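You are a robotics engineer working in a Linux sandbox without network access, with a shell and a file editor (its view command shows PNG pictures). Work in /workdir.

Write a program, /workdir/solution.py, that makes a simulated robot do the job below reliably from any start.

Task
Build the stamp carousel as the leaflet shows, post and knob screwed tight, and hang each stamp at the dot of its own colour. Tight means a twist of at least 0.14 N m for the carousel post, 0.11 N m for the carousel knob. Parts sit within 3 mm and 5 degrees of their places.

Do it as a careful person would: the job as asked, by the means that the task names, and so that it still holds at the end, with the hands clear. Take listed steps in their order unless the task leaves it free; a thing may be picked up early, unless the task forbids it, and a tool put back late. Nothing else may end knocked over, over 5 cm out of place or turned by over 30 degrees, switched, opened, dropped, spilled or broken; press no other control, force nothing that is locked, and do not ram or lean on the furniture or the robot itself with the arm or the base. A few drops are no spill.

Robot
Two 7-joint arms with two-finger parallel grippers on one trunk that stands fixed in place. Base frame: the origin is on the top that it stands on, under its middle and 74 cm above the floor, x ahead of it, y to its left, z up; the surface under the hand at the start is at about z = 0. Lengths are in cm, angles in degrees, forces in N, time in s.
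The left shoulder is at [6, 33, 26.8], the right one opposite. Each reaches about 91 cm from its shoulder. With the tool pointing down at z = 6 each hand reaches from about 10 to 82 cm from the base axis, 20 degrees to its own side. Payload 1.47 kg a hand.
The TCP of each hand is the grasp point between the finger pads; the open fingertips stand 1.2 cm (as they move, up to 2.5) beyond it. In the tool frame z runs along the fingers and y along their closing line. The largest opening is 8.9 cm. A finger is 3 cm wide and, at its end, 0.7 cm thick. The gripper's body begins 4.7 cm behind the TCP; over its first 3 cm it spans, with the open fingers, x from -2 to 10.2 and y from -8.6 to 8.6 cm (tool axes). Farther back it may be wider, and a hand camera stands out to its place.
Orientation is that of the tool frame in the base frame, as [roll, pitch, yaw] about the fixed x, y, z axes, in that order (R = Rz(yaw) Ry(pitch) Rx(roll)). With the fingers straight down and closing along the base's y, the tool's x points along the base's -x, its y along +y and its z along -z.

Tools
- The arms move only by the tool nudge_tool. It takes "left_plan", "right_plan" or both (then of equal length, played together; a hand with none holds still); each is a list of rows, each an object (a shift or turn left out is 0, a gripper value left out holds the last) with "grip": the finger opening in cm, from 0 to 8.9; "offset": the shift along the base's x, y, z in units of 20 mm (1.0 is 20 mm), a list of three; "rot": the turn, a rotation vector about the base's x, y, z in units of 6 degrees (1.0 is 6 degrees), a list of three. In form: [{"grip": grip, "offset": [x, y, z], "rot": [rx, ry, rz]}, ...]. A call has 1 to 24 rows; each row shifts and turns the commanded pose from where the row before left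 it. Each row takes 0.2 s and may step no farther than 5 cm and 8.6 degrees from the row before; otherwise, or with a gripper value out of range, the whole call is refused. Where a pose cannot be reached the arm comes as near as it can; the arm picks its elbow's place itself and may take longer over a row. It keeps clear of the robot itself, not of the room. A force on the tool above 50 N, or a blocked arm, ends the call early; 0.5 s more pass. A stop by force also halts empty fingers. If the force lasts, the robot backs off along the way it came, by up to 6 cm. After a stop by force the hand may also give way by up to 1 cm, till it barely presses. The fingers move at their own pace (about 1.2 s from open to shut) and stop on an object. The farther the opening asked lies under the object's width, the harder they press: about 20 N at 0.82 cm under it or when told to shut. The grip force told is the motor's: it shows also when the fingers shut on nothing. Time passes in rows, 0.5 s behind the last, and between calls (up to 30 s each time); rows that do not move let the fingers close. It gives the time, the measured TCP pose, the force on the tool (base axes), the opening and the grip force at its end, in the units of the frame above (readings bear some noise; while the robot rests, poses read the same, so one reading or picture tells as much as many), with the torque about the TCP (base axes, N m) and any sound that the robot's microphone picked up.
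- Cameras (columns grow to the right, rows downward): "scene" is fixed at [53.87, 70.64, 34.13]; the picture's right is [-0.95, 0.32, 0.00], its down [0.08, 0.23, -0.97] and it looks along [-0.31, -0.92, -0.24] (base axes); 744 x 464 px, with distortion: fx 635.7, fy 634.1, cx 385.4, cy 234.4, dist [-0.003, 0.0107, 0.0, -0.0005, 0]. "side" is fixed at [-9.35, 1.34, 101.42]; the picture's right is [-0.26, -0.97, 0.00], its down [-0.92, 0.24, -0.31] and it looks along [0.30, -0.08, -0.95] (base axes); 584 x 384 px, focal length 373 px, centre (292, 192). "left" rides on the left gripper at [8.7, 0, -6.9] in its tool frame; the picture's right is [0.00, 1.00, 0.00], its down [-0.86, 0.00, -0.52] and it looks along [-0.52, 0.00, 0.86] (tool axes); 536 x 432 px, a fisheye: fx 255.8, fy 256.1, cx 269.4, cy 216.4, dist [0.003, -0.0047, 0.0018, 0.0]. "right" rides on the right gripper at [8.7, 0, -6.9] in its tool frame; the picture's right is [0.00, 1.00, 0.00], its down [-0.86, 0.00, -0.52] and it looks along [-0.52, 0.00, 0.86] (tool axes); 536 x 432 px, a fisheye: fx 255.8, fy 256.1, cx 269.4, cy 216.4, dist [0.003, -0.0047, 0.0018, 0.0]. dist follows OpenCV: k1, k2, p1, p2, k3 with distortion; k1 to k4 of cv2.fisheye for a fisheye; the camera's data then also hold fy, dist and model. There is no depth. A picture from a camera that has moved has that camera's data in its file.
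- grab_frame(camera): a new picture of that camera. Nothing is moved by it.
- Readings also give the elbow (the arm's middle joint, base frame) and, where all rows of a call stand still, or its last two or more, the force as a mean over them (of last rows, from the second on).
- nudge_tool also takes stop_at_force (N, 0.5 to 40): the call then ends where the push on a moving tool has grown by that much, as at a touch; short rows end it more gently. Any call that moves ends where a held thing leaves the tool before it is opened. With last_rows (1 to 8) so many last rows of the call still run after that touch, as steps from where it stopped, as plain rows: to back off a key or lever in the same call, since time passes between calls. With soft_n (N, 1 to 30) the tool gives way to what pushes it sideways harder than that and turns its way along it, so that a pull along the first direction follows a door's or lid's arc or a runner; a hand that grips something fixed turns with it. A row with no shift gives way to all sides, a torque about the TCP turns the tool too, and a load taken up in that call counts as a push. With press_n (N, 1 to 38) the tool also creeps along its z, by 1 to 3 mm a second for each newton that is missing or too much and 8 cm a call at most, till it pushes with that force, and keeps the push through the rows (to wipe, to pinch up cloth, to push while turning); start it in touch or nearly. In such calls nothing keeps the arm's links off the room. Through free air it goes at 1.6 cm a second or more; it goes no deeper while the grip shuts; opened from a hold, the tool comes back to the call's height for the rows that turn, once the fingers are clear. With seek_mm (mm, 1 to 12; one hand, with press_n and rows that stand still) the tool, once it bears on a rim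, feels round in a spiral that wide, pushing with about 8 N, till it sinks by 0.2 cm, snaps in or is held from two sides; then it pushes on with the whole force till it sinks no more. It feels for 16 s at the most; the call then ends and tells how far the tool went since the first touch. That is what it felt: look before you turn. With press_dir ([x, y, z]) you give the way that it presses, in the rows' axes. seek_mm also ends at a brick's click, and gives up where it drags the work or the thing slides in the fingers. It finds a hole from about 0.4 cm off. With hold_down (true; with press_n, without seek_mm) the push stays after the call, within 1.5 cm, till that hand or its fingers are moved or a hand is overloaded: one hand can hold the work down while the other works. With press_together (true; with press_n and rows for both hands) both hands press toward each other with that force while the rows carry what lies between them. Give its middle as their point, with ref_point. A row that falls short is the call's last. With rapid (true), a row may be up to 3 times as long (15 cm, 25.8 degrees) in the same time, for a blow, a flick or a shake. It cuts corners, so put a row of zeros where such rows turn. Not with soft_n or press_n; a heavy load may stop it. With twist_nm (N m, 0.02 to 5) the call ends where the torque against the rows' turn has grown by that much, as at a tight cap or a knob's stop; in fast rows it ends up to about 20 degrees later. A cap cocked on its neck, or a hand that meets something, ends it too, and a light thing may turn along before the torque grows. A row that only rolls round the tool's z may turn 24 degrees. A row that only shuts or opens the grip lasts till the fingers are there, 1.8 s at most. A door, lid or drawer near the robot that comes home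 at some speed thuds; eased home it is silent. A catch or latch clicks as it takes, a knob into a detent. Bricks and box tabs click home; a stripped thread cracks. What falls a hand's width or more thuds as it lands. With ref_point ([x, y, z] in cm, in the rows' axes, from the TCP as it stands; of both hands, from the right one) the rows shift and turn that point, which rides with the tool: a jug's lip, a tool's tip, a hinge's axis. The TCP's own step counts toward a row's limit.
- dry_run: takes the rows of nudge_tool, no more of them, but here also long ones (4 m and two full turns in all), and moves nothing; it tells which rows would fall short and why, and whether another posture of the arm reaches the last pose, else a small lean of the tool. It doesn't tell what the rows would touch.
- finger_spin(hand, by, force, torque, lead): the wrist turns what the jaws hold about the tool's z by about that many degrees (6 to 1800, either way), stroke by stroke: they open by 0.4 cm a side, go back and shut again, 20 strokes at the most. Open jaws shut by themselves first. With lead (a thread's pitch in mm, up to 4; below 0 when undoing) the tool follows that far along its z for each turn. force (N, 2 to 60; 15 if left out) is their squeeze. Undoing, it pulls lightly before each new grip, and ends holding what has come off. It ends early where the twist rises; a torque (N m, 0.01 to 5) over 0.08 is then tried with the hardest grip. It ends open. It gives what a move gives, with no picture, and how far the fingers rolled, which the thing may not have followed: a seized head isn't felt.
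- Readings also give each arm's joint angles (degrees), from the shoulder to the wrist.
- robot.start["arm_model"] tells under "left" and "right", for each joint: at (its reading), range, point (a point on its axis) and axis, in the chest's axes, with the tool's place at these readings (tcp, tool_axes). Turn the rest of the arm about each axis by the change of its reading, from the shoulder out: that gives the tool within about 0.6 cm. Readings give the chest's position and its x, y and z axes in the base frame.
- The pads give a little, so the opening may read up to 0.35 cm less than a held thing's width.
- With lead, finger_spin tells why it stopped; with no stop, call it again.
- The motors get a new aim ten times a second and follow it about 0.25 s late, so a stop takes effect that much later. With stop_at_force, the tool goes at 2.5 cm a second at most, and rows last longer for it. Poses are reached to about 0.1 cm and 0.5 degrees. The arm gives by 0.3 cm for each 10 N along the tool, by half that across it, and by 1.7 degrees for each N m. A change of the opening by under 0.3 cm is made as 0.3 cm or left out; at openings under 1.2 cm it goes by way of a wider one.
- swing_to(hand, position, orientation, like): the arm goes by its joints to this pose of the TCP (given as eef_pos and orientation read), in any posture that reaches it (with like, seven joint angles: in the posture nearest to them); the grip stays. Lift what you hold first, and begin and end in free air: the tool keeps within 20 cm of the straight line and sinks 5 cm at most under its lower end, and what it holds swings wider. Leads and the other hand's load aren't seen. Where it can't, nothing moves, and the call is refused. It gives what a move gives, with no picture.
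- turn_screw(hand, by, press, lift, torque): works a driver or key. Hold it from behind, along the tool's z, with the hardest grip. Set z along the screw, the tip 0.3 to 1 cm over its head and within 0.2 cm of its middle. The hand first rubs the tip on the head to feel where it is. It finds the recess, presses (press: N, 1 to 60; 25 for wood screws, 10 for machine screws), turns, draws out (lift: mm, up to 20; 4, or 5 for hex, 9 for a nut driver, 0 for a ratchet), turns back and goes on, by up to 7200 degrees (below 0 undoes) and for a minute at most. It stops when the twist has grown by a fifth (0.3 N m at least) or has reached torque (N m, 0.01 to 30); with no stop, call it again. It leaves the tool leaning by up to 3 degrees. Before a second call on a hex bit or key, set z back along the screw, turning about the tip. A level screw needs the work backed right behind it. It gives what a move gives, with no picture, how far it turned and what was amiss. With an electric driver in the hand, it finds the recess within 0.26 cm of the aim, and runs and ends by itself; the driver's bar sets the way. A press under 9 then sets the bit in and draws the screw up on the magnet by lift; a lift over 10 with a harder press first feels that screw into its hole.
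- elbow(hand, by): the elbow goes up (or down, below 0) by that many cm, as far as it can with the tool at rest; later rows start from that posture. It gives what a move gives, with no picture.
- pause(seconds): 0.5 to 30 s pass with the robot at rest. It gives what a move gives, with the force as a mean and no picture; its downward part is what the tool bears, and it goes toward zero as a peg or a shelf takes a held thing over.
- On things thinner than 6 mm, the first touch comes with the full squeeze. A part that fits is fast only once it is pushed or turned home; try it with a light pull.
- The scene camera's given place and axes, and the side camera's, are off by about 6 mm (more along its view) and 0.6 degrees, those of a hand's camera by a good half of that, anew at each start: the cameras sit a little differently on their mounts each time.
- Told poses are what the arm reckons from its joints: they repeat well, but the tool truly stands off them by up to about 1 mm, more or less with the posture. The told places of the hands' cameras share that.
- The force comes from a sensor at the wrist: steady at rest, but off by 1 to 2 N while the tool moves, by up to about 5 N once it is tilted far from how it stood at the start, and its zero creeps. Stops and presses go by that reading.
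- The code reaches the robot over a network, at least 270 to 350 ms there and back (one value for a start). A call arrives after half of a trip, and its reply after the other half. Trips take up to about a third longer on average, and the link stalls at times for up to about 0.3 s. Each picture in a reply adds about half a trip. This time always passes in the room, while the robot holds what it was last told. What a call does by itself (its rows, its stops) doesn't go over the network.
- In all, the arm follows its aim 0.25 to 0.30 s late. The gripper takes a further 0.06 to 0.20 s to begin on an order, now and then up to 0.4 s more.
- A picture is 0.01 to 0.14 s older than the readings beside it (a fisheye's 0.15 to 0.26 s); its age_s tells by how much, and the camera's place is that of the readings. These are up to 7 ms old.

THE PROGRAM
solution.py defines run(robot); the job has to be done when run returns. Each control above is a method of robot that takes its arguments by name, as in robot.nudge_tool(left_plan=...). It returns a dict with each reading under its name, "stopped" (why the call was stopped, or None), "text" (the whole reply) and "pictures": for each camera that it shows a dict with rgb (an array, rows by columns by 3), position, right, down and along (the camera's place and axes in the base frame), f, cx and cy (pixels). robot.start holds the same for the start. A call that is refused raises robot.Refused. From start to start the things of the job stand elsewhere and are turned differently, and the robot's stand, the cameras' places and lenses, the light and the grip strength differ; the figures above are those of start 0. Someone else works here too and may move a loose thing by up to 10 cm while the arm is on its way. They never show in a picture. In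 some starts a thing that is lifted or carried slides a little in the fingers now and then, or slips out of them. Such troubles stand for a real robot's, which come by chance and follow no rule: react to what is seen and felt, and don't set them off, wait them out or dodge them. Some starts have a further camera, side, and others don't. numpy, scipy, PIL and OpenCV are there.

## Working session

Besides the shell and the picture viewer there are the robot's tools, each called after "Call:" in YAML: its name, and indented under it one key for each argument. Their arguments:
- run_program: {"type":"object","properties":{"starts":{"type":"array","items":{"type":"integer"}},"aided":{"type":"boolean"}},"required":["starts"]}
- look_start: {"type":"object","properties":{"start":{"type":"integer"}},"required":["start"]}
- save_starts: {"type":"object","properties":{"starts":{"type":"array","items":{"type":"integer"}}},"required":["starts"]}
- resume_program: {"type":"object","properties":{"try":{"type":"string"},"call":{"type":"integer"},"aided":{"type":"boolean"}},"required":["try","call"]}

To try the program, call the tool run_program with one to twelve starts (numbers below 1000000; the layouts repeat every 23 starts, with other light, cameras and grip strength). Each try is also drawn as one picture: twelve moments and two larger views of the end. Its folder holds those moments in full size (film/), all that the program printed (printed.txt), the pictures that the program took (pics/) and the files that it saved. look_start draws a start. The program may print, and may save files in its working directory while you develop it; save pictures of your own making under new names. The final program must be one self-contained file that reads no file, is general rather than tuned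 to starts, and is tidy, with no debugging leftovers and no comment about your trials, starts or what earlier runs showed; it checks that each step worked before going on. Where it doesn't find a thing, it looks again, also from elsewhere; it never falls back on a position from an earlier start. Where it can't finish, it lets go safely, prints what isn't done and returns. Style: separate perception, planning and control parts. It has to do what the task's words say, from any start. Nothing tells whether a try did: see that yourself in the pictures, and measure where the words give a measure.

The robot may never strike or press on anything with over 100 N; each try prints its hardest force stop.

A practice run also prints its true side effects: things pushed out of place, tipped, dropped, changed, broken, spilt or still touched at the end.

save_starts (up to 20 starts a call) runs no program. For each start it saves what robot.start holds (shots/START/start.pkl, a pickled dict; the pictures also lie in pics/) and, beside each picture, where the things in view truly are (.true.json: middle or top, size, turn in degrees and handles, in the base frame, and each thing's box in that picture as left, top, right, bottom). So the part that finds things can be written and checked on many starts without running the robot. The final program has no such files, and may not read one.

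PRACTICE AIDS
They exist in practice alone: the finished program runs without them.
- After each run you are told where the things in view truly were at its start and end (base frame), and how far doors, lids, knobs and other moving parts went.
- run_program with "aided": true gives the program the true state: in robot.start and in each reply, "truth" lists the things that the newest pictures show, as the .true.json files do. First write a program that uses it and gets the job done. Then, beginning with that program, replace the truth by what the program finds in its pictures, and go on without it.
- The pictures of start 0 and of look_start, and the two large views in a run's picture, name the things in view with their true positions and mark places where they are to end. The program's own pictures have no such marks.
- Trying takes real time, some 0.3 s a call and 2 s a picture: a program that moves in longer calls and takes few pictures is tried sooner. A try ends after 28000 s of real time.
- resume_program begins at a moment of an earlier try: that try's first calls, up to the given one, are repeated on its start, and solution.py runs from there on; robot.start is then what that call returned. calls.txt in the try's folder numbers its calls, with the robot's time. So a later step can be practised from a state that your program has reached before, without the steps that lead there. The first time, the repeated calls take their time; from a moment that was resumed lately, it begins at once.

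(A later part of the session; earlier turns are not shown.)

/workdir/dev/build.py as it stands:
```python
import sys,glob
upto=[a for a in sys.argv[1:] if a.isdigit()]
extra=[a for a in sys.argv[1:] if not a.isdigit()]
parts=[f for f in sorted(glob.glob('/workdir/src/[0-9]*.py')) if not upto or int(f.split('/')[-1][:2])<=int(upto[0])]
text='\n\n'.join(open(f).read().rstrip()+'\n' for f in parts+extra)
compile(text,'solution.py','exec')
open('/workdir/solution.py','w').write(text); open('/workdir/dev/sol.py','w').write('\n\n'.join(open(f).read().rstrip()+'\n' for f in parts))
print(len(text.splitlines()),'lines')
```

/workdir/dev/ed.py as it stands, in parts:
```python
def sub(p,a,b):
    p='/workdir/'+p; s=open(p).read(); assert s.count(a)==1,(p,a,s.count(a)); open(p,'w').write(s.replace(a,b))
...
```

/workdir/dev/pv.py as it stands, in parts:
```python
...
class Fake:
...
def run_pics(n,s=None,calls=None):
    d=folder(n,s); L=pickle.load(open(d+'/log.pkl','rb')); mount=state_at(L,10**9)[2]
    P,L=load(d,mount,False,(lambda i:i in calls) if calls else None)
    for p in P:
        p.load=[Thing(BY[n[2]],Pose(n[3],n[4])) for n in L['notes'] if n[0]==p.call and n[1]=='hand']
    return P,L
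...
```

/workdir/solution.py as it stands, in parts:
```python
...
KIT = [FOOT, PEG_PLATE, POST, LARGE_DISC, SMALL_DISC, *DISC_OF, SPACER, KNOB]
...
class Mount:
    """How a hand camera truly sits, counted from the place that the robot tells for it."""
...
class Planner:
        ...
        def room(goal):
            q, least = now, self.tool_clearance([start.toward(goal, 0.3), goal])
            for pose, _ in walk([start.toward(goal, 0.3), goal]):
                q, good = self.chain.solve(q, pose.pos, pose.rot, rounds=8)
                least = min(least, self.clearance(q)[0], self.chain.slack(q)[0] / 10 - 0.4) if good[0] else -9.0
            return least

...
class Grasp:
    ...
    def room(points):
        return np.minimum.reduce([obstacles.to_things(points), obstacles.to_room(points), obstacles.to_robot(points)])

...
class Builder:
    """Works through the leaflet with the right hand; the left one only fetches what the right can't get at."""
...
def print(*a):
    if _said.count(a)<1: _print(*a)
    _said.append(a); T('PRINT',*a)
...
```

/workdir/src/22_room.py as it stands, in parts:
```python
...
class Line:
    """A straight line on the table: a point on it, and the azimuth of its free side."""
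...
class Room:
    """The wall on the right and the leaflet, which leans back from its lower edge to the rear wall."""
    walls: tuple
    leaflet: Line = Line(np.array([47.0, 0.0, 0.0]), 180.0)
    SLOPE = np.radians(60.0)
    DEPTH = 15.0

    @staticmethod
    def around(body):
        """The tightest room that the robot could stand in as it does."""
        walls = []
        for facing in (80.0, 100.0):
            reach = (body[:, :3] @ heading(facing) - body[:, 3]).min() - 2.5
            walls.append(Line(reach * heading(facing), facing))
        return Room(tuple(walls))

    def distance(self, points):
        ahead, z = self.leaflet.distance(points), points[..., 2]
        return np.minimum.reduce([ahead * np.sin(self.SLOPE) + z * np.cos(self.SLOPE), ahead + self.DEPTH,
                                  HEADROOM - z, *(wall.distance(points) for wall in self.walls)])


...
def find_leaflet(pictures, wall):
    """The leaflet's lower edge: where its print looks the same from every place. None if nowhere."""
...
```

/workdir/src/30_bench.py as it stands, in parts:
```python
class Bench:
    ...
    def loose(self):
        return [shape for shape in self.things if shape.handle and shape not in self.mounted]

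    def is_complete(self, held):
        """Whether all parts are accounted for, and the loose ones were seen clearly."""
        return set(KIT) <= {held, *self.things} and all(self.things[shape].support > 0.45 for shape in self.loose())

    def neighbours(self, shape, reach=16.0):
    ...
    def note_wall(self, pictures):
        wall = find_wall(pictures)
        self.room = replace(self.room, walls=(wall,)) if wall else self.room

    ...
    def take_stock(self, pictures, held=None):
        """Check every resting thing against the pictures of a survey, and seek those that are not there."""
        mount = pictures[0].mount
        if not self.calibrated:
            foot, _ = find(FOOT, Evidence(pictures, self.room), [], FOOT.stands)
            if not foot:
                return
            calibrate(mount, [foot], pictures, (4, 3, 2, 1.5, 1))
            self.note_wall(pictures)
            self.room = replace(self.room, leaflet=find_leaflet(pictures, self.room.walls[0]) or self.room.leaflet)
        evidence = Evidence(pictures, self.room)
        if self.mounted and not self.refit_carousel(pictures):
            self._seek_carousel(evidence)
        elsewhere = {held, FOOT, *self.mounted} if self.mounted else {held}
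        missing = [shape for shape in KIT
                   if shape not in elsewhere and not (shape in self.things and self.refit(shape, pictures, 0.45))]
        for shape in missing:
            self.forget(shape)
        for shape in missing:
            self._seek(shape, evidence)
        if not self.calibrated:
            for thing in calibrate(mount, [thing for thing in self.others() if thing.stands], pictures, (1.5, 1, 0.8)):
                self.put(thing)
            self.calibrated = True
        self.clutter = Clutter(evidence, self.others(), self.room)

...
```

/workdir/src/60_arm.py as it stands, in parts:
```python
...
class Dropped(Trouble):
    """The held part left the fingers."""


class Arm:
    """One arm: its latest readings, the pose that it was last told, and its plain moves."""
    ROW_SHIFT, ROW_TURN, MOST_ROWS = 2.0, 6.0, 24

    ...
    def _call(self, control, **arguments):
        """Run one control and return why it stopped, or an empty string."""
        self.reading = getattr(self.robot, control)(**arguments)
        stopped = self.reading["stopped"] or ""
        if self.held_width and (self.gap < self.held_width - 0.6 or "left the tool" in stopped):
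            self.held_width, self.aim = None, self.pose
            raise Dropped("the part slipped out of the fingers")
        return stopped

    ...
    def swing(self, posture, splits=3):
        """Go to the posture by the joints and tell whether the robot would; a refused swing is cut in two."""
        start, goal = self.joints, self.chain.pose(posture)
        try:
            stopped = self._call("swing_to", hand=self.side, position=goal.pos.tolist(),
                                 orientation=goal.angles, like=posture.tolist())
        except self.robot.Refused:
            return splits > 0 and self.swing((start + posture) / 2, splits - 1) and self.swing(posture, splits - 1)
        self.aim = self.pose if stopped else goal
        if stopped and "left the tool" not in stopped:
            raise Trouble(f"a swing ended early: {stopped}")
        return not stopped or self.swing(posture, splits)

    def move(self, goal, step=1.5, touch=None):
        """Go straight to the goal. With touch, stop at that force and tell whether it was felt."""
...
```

```bash
cd /workdir && cat src/52_world.py src/54_grasp.py
```

```text
class Obstacles:
    """Distances from points to the room, to the rest of the robot and to what stands on the table."""
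    TALLEST, UNSEEN = 21.0, 19.0

    def __init__(self, bench, robot, ignoring=()):
        self.room, self.clutter = bench.room, bench.clutter
        self.barrels = barrels_of(bench.others(*ignoring))
        self.spheres = robot

    def to_room(self, points):
        return self.room.distance(points)

    def to_robot(self, points):
        return sphere_distance(points, self.spheres)

    def to_things(self, points):
        """Before the table has been surveyed, all space near it counts as taken."""
        if not self.clutter:
            return points[..., 2] - self.UNSEEN
        distance = points[..., 2] - self.TALLEST
        low = distance < 9.0
        distance[low] = np.minimum(barrel_distance(points[low], self.barrels), self.clutter.distance(points[low]) - 0.5)
        return distance


def sphere_distance(points, spheres):
    """Distance from each point to the nearest of the spheres."""
    distances = cdist(points.reshape(-1, 3), spheres[:, :3])
    distances -= spheres[:, 3]
    return distances.min(1).reshape(points.shape[:-1])


class Planner:
    """Finds postures and ways for one arm among given obstacles.

    All clearances are counted beyond the margins below, so zero is just acceptable. The margins
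    are eased by a share for a move that was already planned once and may now be a little different.
    Poses near the shunned ones, where the hand has failed before, are not offered again.
    """
    ROOM_MARGIN = 1.5
    ROBOT_MARGIN = 0.8
    THING_MARGIN = 0.3
    OWN_MARGIN = 2.4
    JOINT_MARGIN = 7.0
    KEEP_OUT = keep_out()

    def __init__(self, chain, obstacles, tool_spheres, rng, ease, shunned):
        self.chain, self.obstacles, self.tool, self.rng = chain, obstacles, tool_spheres, rng
        self.strictness, self.shunned = 1.0 - ease, shunned

    def _outer_clearance(self, centres, radii):
        return (np.minimum.reduce([self.obstacles.to_things(centres) - self.THING_MARGIN * self.strictness,
                                   self.obstacles.to_room(centres) - self.ROOM_MARGIN * self.strictness,
                                   self.obstacles.to_robot(centres) - self.ROBOT_MARGIN * self.strictness])
                - radii).min(-1)

    def _over_table(self, centres):
        """The fingers may come right down to the table; the rest of the hand keeps off it."""
        radii = self.tool[:, 3]
        return (centres[..., 2] - radii + np.where(radii < 0.6, 1.5, -0.5)).min(-1)

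    def tool_clearance(self, poses):
        """Clearance of the hand alone on straight moves through the poses, which needs no posture."""
        centres = np.array([pose(self.tool[:, :3]) for pose, _ in walk(poses)])
        own = (sphere_distance(centres, self.KEEP_OUT) - self.tool[:, 3]).min()
        return min(own, self._outer_clearance(centres, self.tool[:, 3]).min(), self._over_table(centres).min())

    def clearance(self, q):
        """Clearance of whole postures."""
        link, radii = self.chain.sphere_link, self.chain.spheres[:, 3]
        arm, tool = self.chain.bodies(q, self.tool)
        moving = link >= 2
        result = np.minimum.reduce([
            self._outer_clearance(arm[:, moving], radii[moving]), (arm[..., 2] - radii)[:, moving].min(1) - 1.0,
            self._outer_clearance(tool, self.tool[:, 3]), (tool[..., 2] - self.tool[:, 3]).min(1) + 0.3])
        margins = np.where(link <= 2, self.OWN_MARGIN, self.ROBOT_MARGIN)
        for near, far, far_radii in ((link <= 4, tool, self.tool[:, 3]),
                                     (link <= 2, arm[:, link >= 5], radii[link >= 5])):
            a = arm[:, near]
            squared = ((a ** 2).sum(-1)[:, :, None] + (far ** 2).sum(-1)[:, None]
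                       - 2 * a @ far.transpose(0, 2, 1))
            apart = np.sqrt(squared.clip(0)) - (radii + margins)[near, None] - far_radii
            result = np.minimum(result, apart.min((1, 2)))
        return result

    def postures(self, poses, now, count=48):
        """Postures for poses[0] from which the tool can go straight on through the other poses.

        Returns (cost, posture) pairs, the best first.
        """
        q = np.vstack([now, self.chain.seeds(poses[0].pos, count, self.rng)])
        first, good = self.chain.solve(q, poses[0].pos, poses[0].rot)
        least_slack = self.JOINT_MARGIN * self.strictness
        first = first[good & (self.chain.slack(first) > least_slack)]
        q, room, slack = first, np.full(len(first), 5.0), self.chain.slack(first)
        strain = np.zeros(len(first))
        for pose, length in walk(poses):
            if not len(q):
                return []
            before = q
            q, good = self.chain.solve(q, pose.pos, pose.rot, rounds=6)
            room = np.minimum(room, self.clearance(q))
            slack = np.minimum(slack, self.chain.slack(q))
            strain = np.maximum(strain, np.abs(q - before).max(1) / max(length, 1.0))
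            good &= (room > 0) & (slack > least_slack) & (strain * self.strictness < 9.0)
            first, q, room, slack, strain = (a[good] for a in (first, q, room, slack, strain))
        if not len(q):
            return []
        elbow = self.chain.bodies(first, self.tool)[0][:, self.chain.sphere_link >= 2]
        radii = self.chain.spheres[self.chain.sphere_link >= 2, 3]
        elbow_room = (np.minimum(self.obstacles.to_room(elbow), self.obstacles.to_robot(elbow)) - radii).min(1)
        cost = (joint_distance(first, now) / 150 + (6 - elbow_room).clip(0) / 2 + (25 - slack).clip(0) / 12
                + (2 - room).clip(0) / 2 + strain / 6 + (np.abs(first[:, 1]) - 55).clip(0) / 20
                + (np.abs(first[:, 4]) - 80).clip(0) / 60 + (20 - first[:, 5]).clip(0, 20) / 15)
        return [(cost[i], first[i]) for i in np.argsort(cost)]

    def roomiest(self, start, goals, now):
        """The first goal that the tool can go straight to from the present posture, else the least cramped one.

        Returns it with its clearance; the tight place that the tool sets out from isn't counted.
        """
        def room(goal):
            q, least = now, self.tool_clearance([start.toward(goal, 0.3), goal])
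            for pose, _ in walk([start.toward(goal, 0.3), goal]):
                q, good = self.chain.solve(q, pose.pos, pose.rot, rounds=8)
                least = min(least, self.clearance(q)[0], self.chain.slack(q)[0] / 10 - 0.4) if good[0] else -9.0
            return least

        return max(((goal, room(goal)) for goal in goals), key=lambda pair: min(pair[1], 0))

    def choices(self, options, now, enough=4):
        """Turn options (cost, poses, tag) into choices (cost, posture, tag), the best first."""
        weighed, found = [], []
        for cost, poses, tag in options:
            room = self.tool_clearance(poses)
            if room > 0 and all(pose_distance(pose, bad) > 3.0 for pose in poses for bad in self.shunned):
                turning = norm(rotvec(poses[0].rot @ self.chain.pose(now).rot.T))
                weighed.append((cost + max(1.5 - room, 0) + turning / 500, cost, poses, tag))
        for weight, cost, poses, tag in sorted(weighed, key=lambda option: option[0]):
            found += [(cost + effort, posture, tag) for effort, posture in self.postures(poses, now)[:2]]
            if len(found) >= 2 * enough and min(choice[0] for choice in found) < weight + 4.0:
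                break
        return sorted(found, key=lambda choice: choice[0])

    def _leg_is_clear(self, a, b, least):
        """Whether a swing keeps its distance; near its ends it needs no more than they have."""
        count = int(joint_distance(a, b) / 2.0) + 3
        q = np.linspace(a, b, count)
        clear = self.clearance(q)
        travelled = np.linspace(0, joint_distance(a, b), count)
        wanted = np.minimum.reduce([np.full(count, least), clear[0] - 0.2 + travelled / 12,
                                    clear[-1] - 0.2 + travelled[::-1] / 12])
        return bool((clear >= wanted).all())

    def _stopovers(self, start, goal, least, count):
        """Postures straight above start and goal, and round those between them with the tool to any side."""
        rng, tries = self.rng, 5 * count
        seeds = start + rng.uniform(-0.4, 1.4, (tries, 1)).clip(0, 1) * (goal - start)
        spread = rng.uniform(0.2, 1.0, (tries, 1))
        shifts = spread * rng.uniform((-24, -24, -4), (24, 24, 26), (tries, 3))
        seeds[:8], spread[:8], shifts[:8] = [start, goal] * 4, 0, np.repeat([4, 8, 14, 22], 2)[:, None] * UP
        seeds[:, 6] += rng.normal(0, 50, tries) * spread[:, 0] ** 2
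        pos, rot = self.chain.tools(seeds)
        q, good = self.chain.solve(seeds + spread * rng.normal(0, 20, seeds.shape), pos + shifts, rot, 10)
        q = q[good & (self.chain.slack(q) > self.JOINT_MARGIN) & (np.abs(q[:, (1, 5)]) > (3, 12)).all(1)]
        return q[self.clearance(q) > least + 0.3][:count] if len(q) else q

    def way(self, start, goal):
        """Postures to swing through from start to goal, or None. Roomy, short and low ways are preferred."""
        return self._way(start, goal, 2.0, 80) or self._way(start, goal, 1.0, 140)

    def _way(self, start, goal, least, count):
        if self._leg_is_clear(start, goal, least):
            return self._legs(start, goal)
        nodes = np.vstack([start, goal, self._stopovers(start, goal, least, count)])
        heights = self.chain.tools(nodes)[0][:, 2]
        costs = joint_distance(nodes[:, None], nodes) + heights[:, None] + heights
        is_clear = functools.cache(lambda i, j: self._leg_is_clear(nodes[i], nodes[j], least))
        for _ in range(4 * count):
            route, following = [0], dijkstra(costs, indices=1, return_predecessors=True)[1]
            if following[0] < 0:
                break
            while route[-1] != 1:
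                route.append(following[route[-1]])
            legs = list(zip(route, route[1:]))
            blocked = next((leg for leg in legs if not is_clear(*leg)), None)
            if not blocked:
                return [stop for i, j in legs for stop in self._legs(nodes[i], nodes[j])]
            costs[blocked] = costs[blocked[::-1]] = np.inf
            costs[list(blocked)] += 15
        return None

    def _legs(self, a, b):
        """Cut a swing into legs on which the tool stays near the straight line."""
        path = np.array([self.chain.pose(q).pos for q in np.linspace(a, b, 9)])
        bow = norm(path - np.linspace(path[0], path[-1], 9)).max()
        sag = min(path[0, 2], path[-1, 2]) - path[:, 2].min()
        if bow < 10 and sag < 2:
            return [b]
        return self._legs(a, (a + b) / 2) + self._legs((a + b) / 2, b)


def joint_distance(a, b):
    return norm((a - b) * np.array([1.0, 1.0, 0.8, 0.9, 0.6, 0.6, 0.3]))


def pose_distance(a, b):
    """Length of a straight move, with six degrees counted as one centimetre."""
    return max(norm(a.pos - b.pos), norm(rotvec(a.rot @ b.rot.T)) / 6)


def walk(poses, spacing=2.5):
    """Closely spaced poses along straight moves, each with the length of its step."""
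    yield poses[0], 0.0
    for a, b in zip(poses, poses[1:]):
        count = max(1, int(np.ceil(pose_distance(a, b) / spacing)))
        for i in range(1, count + 1):
            yield a.toward(b, i / count), pose_distance(a, b) / count
def tool_rotation(camera_side, lean=0.0):
    """Fingers down with the camera toward that azimuth; a positive lean lifts the camera."""
    return turn(UP, camera_side - 180) @ turn((0, 1, 0), lean) @ TOOL_DOWN


def view_options(point, distance, sides, lean):
    """Tool poses that have the point in the middle of the picture, from one of the sides or near it."""
    sight = CAMERA_AT + distance * turn((0, -1, 0), CAMERA_LEAN) @ UP
    return [(abs(aside) / 30 + abs(tip) / 15, [Pose(point - rot @ sight, rot)], None)
            for side in sides for aside in (0, -25, 25, -50, 50) for tip in (0, 15)
            for rot in [tool_rotation(side + aside, lean + tip)]]


@dataclass(frozen=True, eq=False)
class Grasp:
    """A way to hold a part: the tool's pose in the part's frame, and the shifts that then bring the part clear."""
    pose: Pose
    width: float
    spare: float = SPARE
    slant: float = 1.0
    cost: float = 0.0
    exit: tuple = ()

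    @property
    def opening(self):
        return self.width + self.spare

    def approach(self, thing):
        """Tool poses from above the neighbours, where the camera sees the thing, in to the grasp."""
        grip = thing.pose @ self.pose
        way_in, top = unit(grip.axis * (self.slant, self.slant, 1)), max(thing.hull[:, 2].max() + 3.5, 9.5)
        back = (top - grip((0, 0, fingertip(self.opening)))[2]) / max(-way_in[2], 0.3)
        return [grip.shifted(-min(back, 10.0) * way_in), grip]

    def path(self, thing):
        above, grip = self.approach(thing)
        return [above, grip, *(grip.shifted(shift) for shift in self.exit)]


def grasp_at(thing, handle, side, lean, slant, cost):
    """The grasp by a handle, kept above its floor; side and lean are in the part's frame."""
    rot, up = handle.offset.rot @ tool_rotation(side, lean), thing.pose.rot[2]
    up = unit(up - (up @ rot[:, 1]) * rot[:, 1])
    edge, depth = handle.on_pads
    pose = Pose(handle.offset.pos + handle.height * UP - rot @ (-edge * up @ rot[:, 0], 0, depth), rot)
    corners = pose([(x, y * (handle.width / 2 + 1), fingertip(handle.width)) for x in (-1.5, 1.5) for y in (-1, 1)])
    too_low = max(0.3 - thing.pose(corners)[:, 2].min(), thing.stands * (handle.floor - corners[:, 2].min()), 0)
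    return Grasp(pose.shifted(too_low * up), handle.width, handle.spare, slant, cost)


def grasps(thing, handle):
    """The ways to take a thing by a handle. One that lies is best taken aslant, so that it can be stood up."""
    if thing.stands:
        half = 1 / 60 if thing.shape in DISC_OF else 0
        return [grasp_at(thing, handle, side, lean, slant,
                         abs(lean - handle.leans[0]) / 15 + half * abs(wrap(side, 180)))
                for side, lean, slant in itertools.product(handle.sides, handle.leans, handle.slants)]
    return [grasp_at(thing, handle, side, lean, slant,
                     max(abs(lean), 180 - tool.tilt) / 15 + 8 * abs(tool.rot[2, 1]) + 1 - slant)
            for side, lean, slant in itertools.product(handle.sides, range(-180, 180, handle.lean_step), (1.0, 0.0))
            for tool in [thing.pose @ handle.offset @ Pose(np.zeros(3), tool_rotation(side, lean))]
            if tool.tilt > 115 and abs(tool.rot[2, 1]) < 0.3]


def exits(thing, bench, obstacles):
    """Shifts that bring a thing clear: out of its fork, or straight up, or else first to a side."""
    def room(points):
        return np.minimum.reduce([obstacles.to_things(points), obstacles.to_room(points), obstacles.to_robot(points)])

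    def leeway(shifts):
        way = np.array([pose(thing.hull) for pose, _ in walk([UPRIGHT, *map(Pose, shifts)], 0.4)])
        return min((room(way) - room(thing.hull).clip(None, 0.3)).min() + 0.15, room(way[-1]).min() - 0.3)

    if thing.shape in bench.mounted:
        seat = bench.seat(thing.shape)
        outward = (2.35 - seat.inverse()(thing.hull)[:, 0].min()) * heading(seat.yaw)
        return [(UP, UP + outward, 5 * UP + outward)]
    rise, away = max(8.0 - thing.hull[:, 2].min(), 1.0), azimuth(thing.middle - bench.seat(POST).pos)
    upward = [((rise + more) * UP,) for more in (0, 6, 12)]
    sideways = [(first * UP, first * UP + aside, max(rise, first) * UP + aside)
                for side in heading(away + np.array([0, 45, -45, 90, -90, 135, -135, 180]))
                for aside in (5 * side, 9 * side) for first in (3, 0.8, 0.3)]
    free = [shifts for shifts in upward + sideways if leeway(shifts) > 0]
    return free or [max(upward + sideways, key=leeway)]


# A route is a list of poses of the held part: the first is where it is measured, the last its place.

BESIDE = {POST: 6.5, LARGE_DISC: 9.2, SPACER: 2.1, SMALL_DISC: 0.0, KNOB: 2.6}


def stack_routes(bench, shape):
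    """Down over the foot's stud or the post, from beside it so that the camera sees the tip."""
    seat = bench.seat(shape)
    places = [seat @ Pose.upright(0, 0, yaw=yaw) for yaw in ([0] if shape is SMALL_DISC else range(0, 360, 20))]
    return [[place.shifted((TIP[shape] + rise - SEAT[shape]) * UP) for rise in (3.2, 2.6)] + [place]
            for place in places]


def hanging_routes(bench, stamp):
    """Down outside the fork, in along its slot, and round so far that the two discs line up."""
    disc, seat = DISC_OF[stamp], bench.seat(stamp)
    seat = Pose.upright(*seat.pos, seat.yaw)
    outside = seat.shifted((disc.reach - disc.seat + 1.7) * seat.rot[:, 0] + UP)
    lag = wrap(bench.seat(disc).yaw - bench.things[disc].pose.yaw) if disc is SMALL_DISC else 0.0
    place = seat.turned(turn(UP, np.clip(lag, -20, 20)), bench.things[disc].pose.pos)
    return [[outside.shifted(4.0 * UP), outside, seat.shifted(UP), place.shifted(UP), place]]


def free_spots(bench, obstacles, near, radius, away_from, count=3):
    """Poses on the table with that much room, away from the carousel and some other points, and near one."""
    points = grid(np.arange(14, 47, 2.0), bench.room.walls[0].point[1] + np.arange(10, 72, 2.0)).reshape(-1, 3)
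    room = np.minimum.reduce([obstacles.to_things(points + 1.5 * UP), obstacles.to_room(points) - 3,
                              obstacles.to_robot(points + 5 * UP) - 5,
                              *(norm(points - point) - 12 for point in (bench.seat(POST).pos, *away_from))])
    cramped = (radius + 6 - room).clip(0) + (22 - norm(points - RIGHT_FLANGE)).clip(0) / 3
    cost, spots = np.where(room > radius + 1, cramped + norm(points - near) / 25, np.inf), []
    while len(spots) < count and np.isfinite(cost).any():
        spots.append(points[cost.argmin()])
        cost[norm(points - spots[-1]) < 7] = np.inf
    return [Pose.upright(*spot, yaw) for spot in spots for yaw in range(0, 360, 45)]


def handy_spots(planner, spots, now):
    """Those of the spots where a part that lies along x can be taken from its top end, to be stood up."""
    grips = {spot: Pose(spot((3.5, 0, 3.0)), tool_rotation(spot.yaw + 180, 50)) for spot in spots}
    options = [(0.0, [grip.shifted(-10 * grip.axis), grip], spot) for spot, grip in grips.items()]
    return list(dict.fromkeys(spot for _, _, spot in planner.choices(options, now, len(spots))))


def table_routes(spots, shape, rests):
    """Down onto one of the spots, to rest there in one of the given ways."""
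    spins = range(0, 360, 180 if shape.period else 90)
    rests = [rest @ Pose.upright(0, 0, yaw=spin) for rest in rests for spin in (spins if rest.tilt else [0])]
    centred = [rest.shifted(-rest(shape.height / 2 * UP) * (1, 1, 0)) for rest in rests]
    return [[(spot @ rest).shifted(8.0 * UP), spot @ rest] for spot in spots for rest in centred]


def tool_path(route, hold, shape):
    """The tool's poses along a route, given the held part's pose in the tool's frame."""
    path = [pose @ hold.inverse() for pose in route]
    if shape in SEAT and len(route) > 2:
        path[0] = path[0].shifted(-BESIDE[shape] * heading(path[0].yaw))
    return path


def route_is_free(route, shape, obstacles):
    points = np.array([pose(shape.hull) for pose, _ in walk(route, 1.0)])
    return min(obstacles.to_things(points).min(), obstacles.to_room(points).min()) > 0.4


def plan_place(planner, shape, hold, routes, now, enough=4):
    """Choices for bringing a held part to its place; the tag is the number of the route."""
    return planner.choices([(0.0, tool_path(route, hold, shape), k) for k, route in enumerate(routes)], now, enough)


def plan_pick(planner, thing, handle, ways_clear, routes, now):
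    """Choices for taking a thing so that it can then go along one of the routes; the tag is the grasp."""
    def can_follow(grasp):
        return any(planner.tool_clearance(tool_path(route, grasp.pose.inverse(), thing.shape)) > 0 for route in routes)

    def with_exit(grasp):
        whole = (replace(grasp, exit=shifts, cost=grasp.cost + len(shifts) - 1) for shifts in ways_clear)
        return next((grasp for grasp in whole if planner.tool_clearance(grasp.path(thing)) > 0), None)

    open_grasps = [grasp for grasp in grasps(thing, handle) if planner.tool_clearance(grasp.path(thing)) > 0]
    options = [(grasp.cost, grasp.path(thing), grasp)
               for grasp in map(with_exit, filter(can_follow, open_grasps)) if grasp]
    while choices := planner.choices(options, now):
        onward = {}
        for _, posture, grasp in choices:
            if grasp not in onward:
                onward[grasp] = plan_place(planner, thing.shape, grasp.pose.inverse(), routes, posture, 1)
        good = [(cost + onward[grasp][0][0], posture, grasp) for cost, posture, grasp in choices if onward[grasp]]
        yield from sorted(good, key=lambda choice: choice[0])
        options = [option for option in options if option[2] not in onward]
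```

```bash
cd /workdir && grep -l "leaflet 47.0" runs/0[34]*/trace.txt | head; grep -h REFUSED runs/03[3-9]*/trace.txt runs/04*/trace.txt | cut -d' ' -f3 | sort | uniq -c
cd dev && cat > e.py <<'EOF'
from ed import *
sub('src/60_arm.py','''    """The held part left the fingers."""
''','''    """The held part left the fingers."""


class Refusal(Trouble):
    """The robot would not do what was asked, and did not move."""
''')
sub('src/60_arm.py',"""        self.reading = getattr(self.robot, control)(**arguments)
""","""        try:
            self.reading = getattr(self.robot, control)(**arguments)
        except self.robot.Refused as refusal:
            raise Refusal(f"the robot refused a call of {control}") from refusal
""")
sub('src/60_arm.py',"""        except self.robot.Refused:
            return splits""","""        except Refusal:
            return splits""")
sub('src/22_room.py','''    """The wall on the right and the leaflet, which leans back from its lower edge to the rear wall."""
    walls: tuple
    leaflet: Line = Line(np.array([47.0, 0.0, 0.0]), 180.0)
    SLOPE = np.radians(60.0)
    DEPTH = 15.0
''','''    """The wall on the right and the leaflet, which leans back from its lower edge to the rear wall.

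    Until the leaflet has been seen, the arms stay behind a fence that leaves just room to look for it.
    """
    SLOPE, DEPTH = np.radians(60.0), 15.0
    FENCE = Line(np.array([47.0, 0.0, 0.0]), 180.0)
    walls: tuple
    leaflet: Line = FENCE
''')
sub('src/30_bench.py',"""            self.note_wall(pictures)
            self.room = replace(self.room, leaflet=find_leaflet(pictures, self.room.walls[0]) or self.room.leaflet)
""","""            self.note_wall(pictures)
        if self.room.leaflet is Room.FENCE:
            self.room = replace(self.room, leaflet=find_leaflet(pictures, self.room.walls[0]) or Room.FENCE)
""")
sub('src/30_bench.py',"""        \"\"\"Whether all parts are accounted for, and the loose ones were seen clearly.\"\"\"
        return set(KIT) <= {held, *self.things} and all(self.things[shape].support > 0.45 for shape in self.loose())
""","""        \"\"\"Whether the leaflet and all parts are accounted for, and the loose ones were seen clearly.\"\"\"
        return (self.room.leaflet is not Room.FENCE and set(KIT) <= {held, *self.things}
                and all(self.things[shape].support > 0.45 for shape in self.loose()))
""")
EOF
python3 e.py && cd .. && python3 dev/build.py && python3 dev/lint.py; awk 'length>120' solution.py | wc -l; grep -n "open(\|pickle\|import \|print(" solution.py | grep -v "arm.open\|self.open\|def open"; cd dev && python3 - <<'EOF'
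from pv import *
P,L=run_pics(43,77,set(range(1,34)))
b=Builder(Fake(L['start'])); m=Mount()
for p in P: p.mount=m
b.bench.note_wall(P); b.bench.take_stock(P[1:]); print(len(P),b.bench.room.leaflet,b.bench.is_complete(None),len(b.bench.things))
EOF
```

```text
    172 swing_to
2561 lines
UNUSED def run
0
7:import contextlib
8:import functools
9:import itertools
10:from dataclasses import dataclass, field, replace
12:import cv2
13:import numpy as np
14:from scipy import ndimage
15:from scipy.sparse.csgraph import dijkstra
16:from scipy.spatial.distance import cdist
17:from scipy.spatial.transform import Rotation
2164:                print(f"Trying to {what}: {trouble}.")
2559:            print(f"Stopping: {trouble}.")
2561:    print("Not done: " + ", ".join(undone) + "." if undone else "The carousel is built and all stamps hang.")
10 Line(point=array([ 51.75, -16.3 ,   0.  ]), facing=np.float64(181.5)) True 19
```

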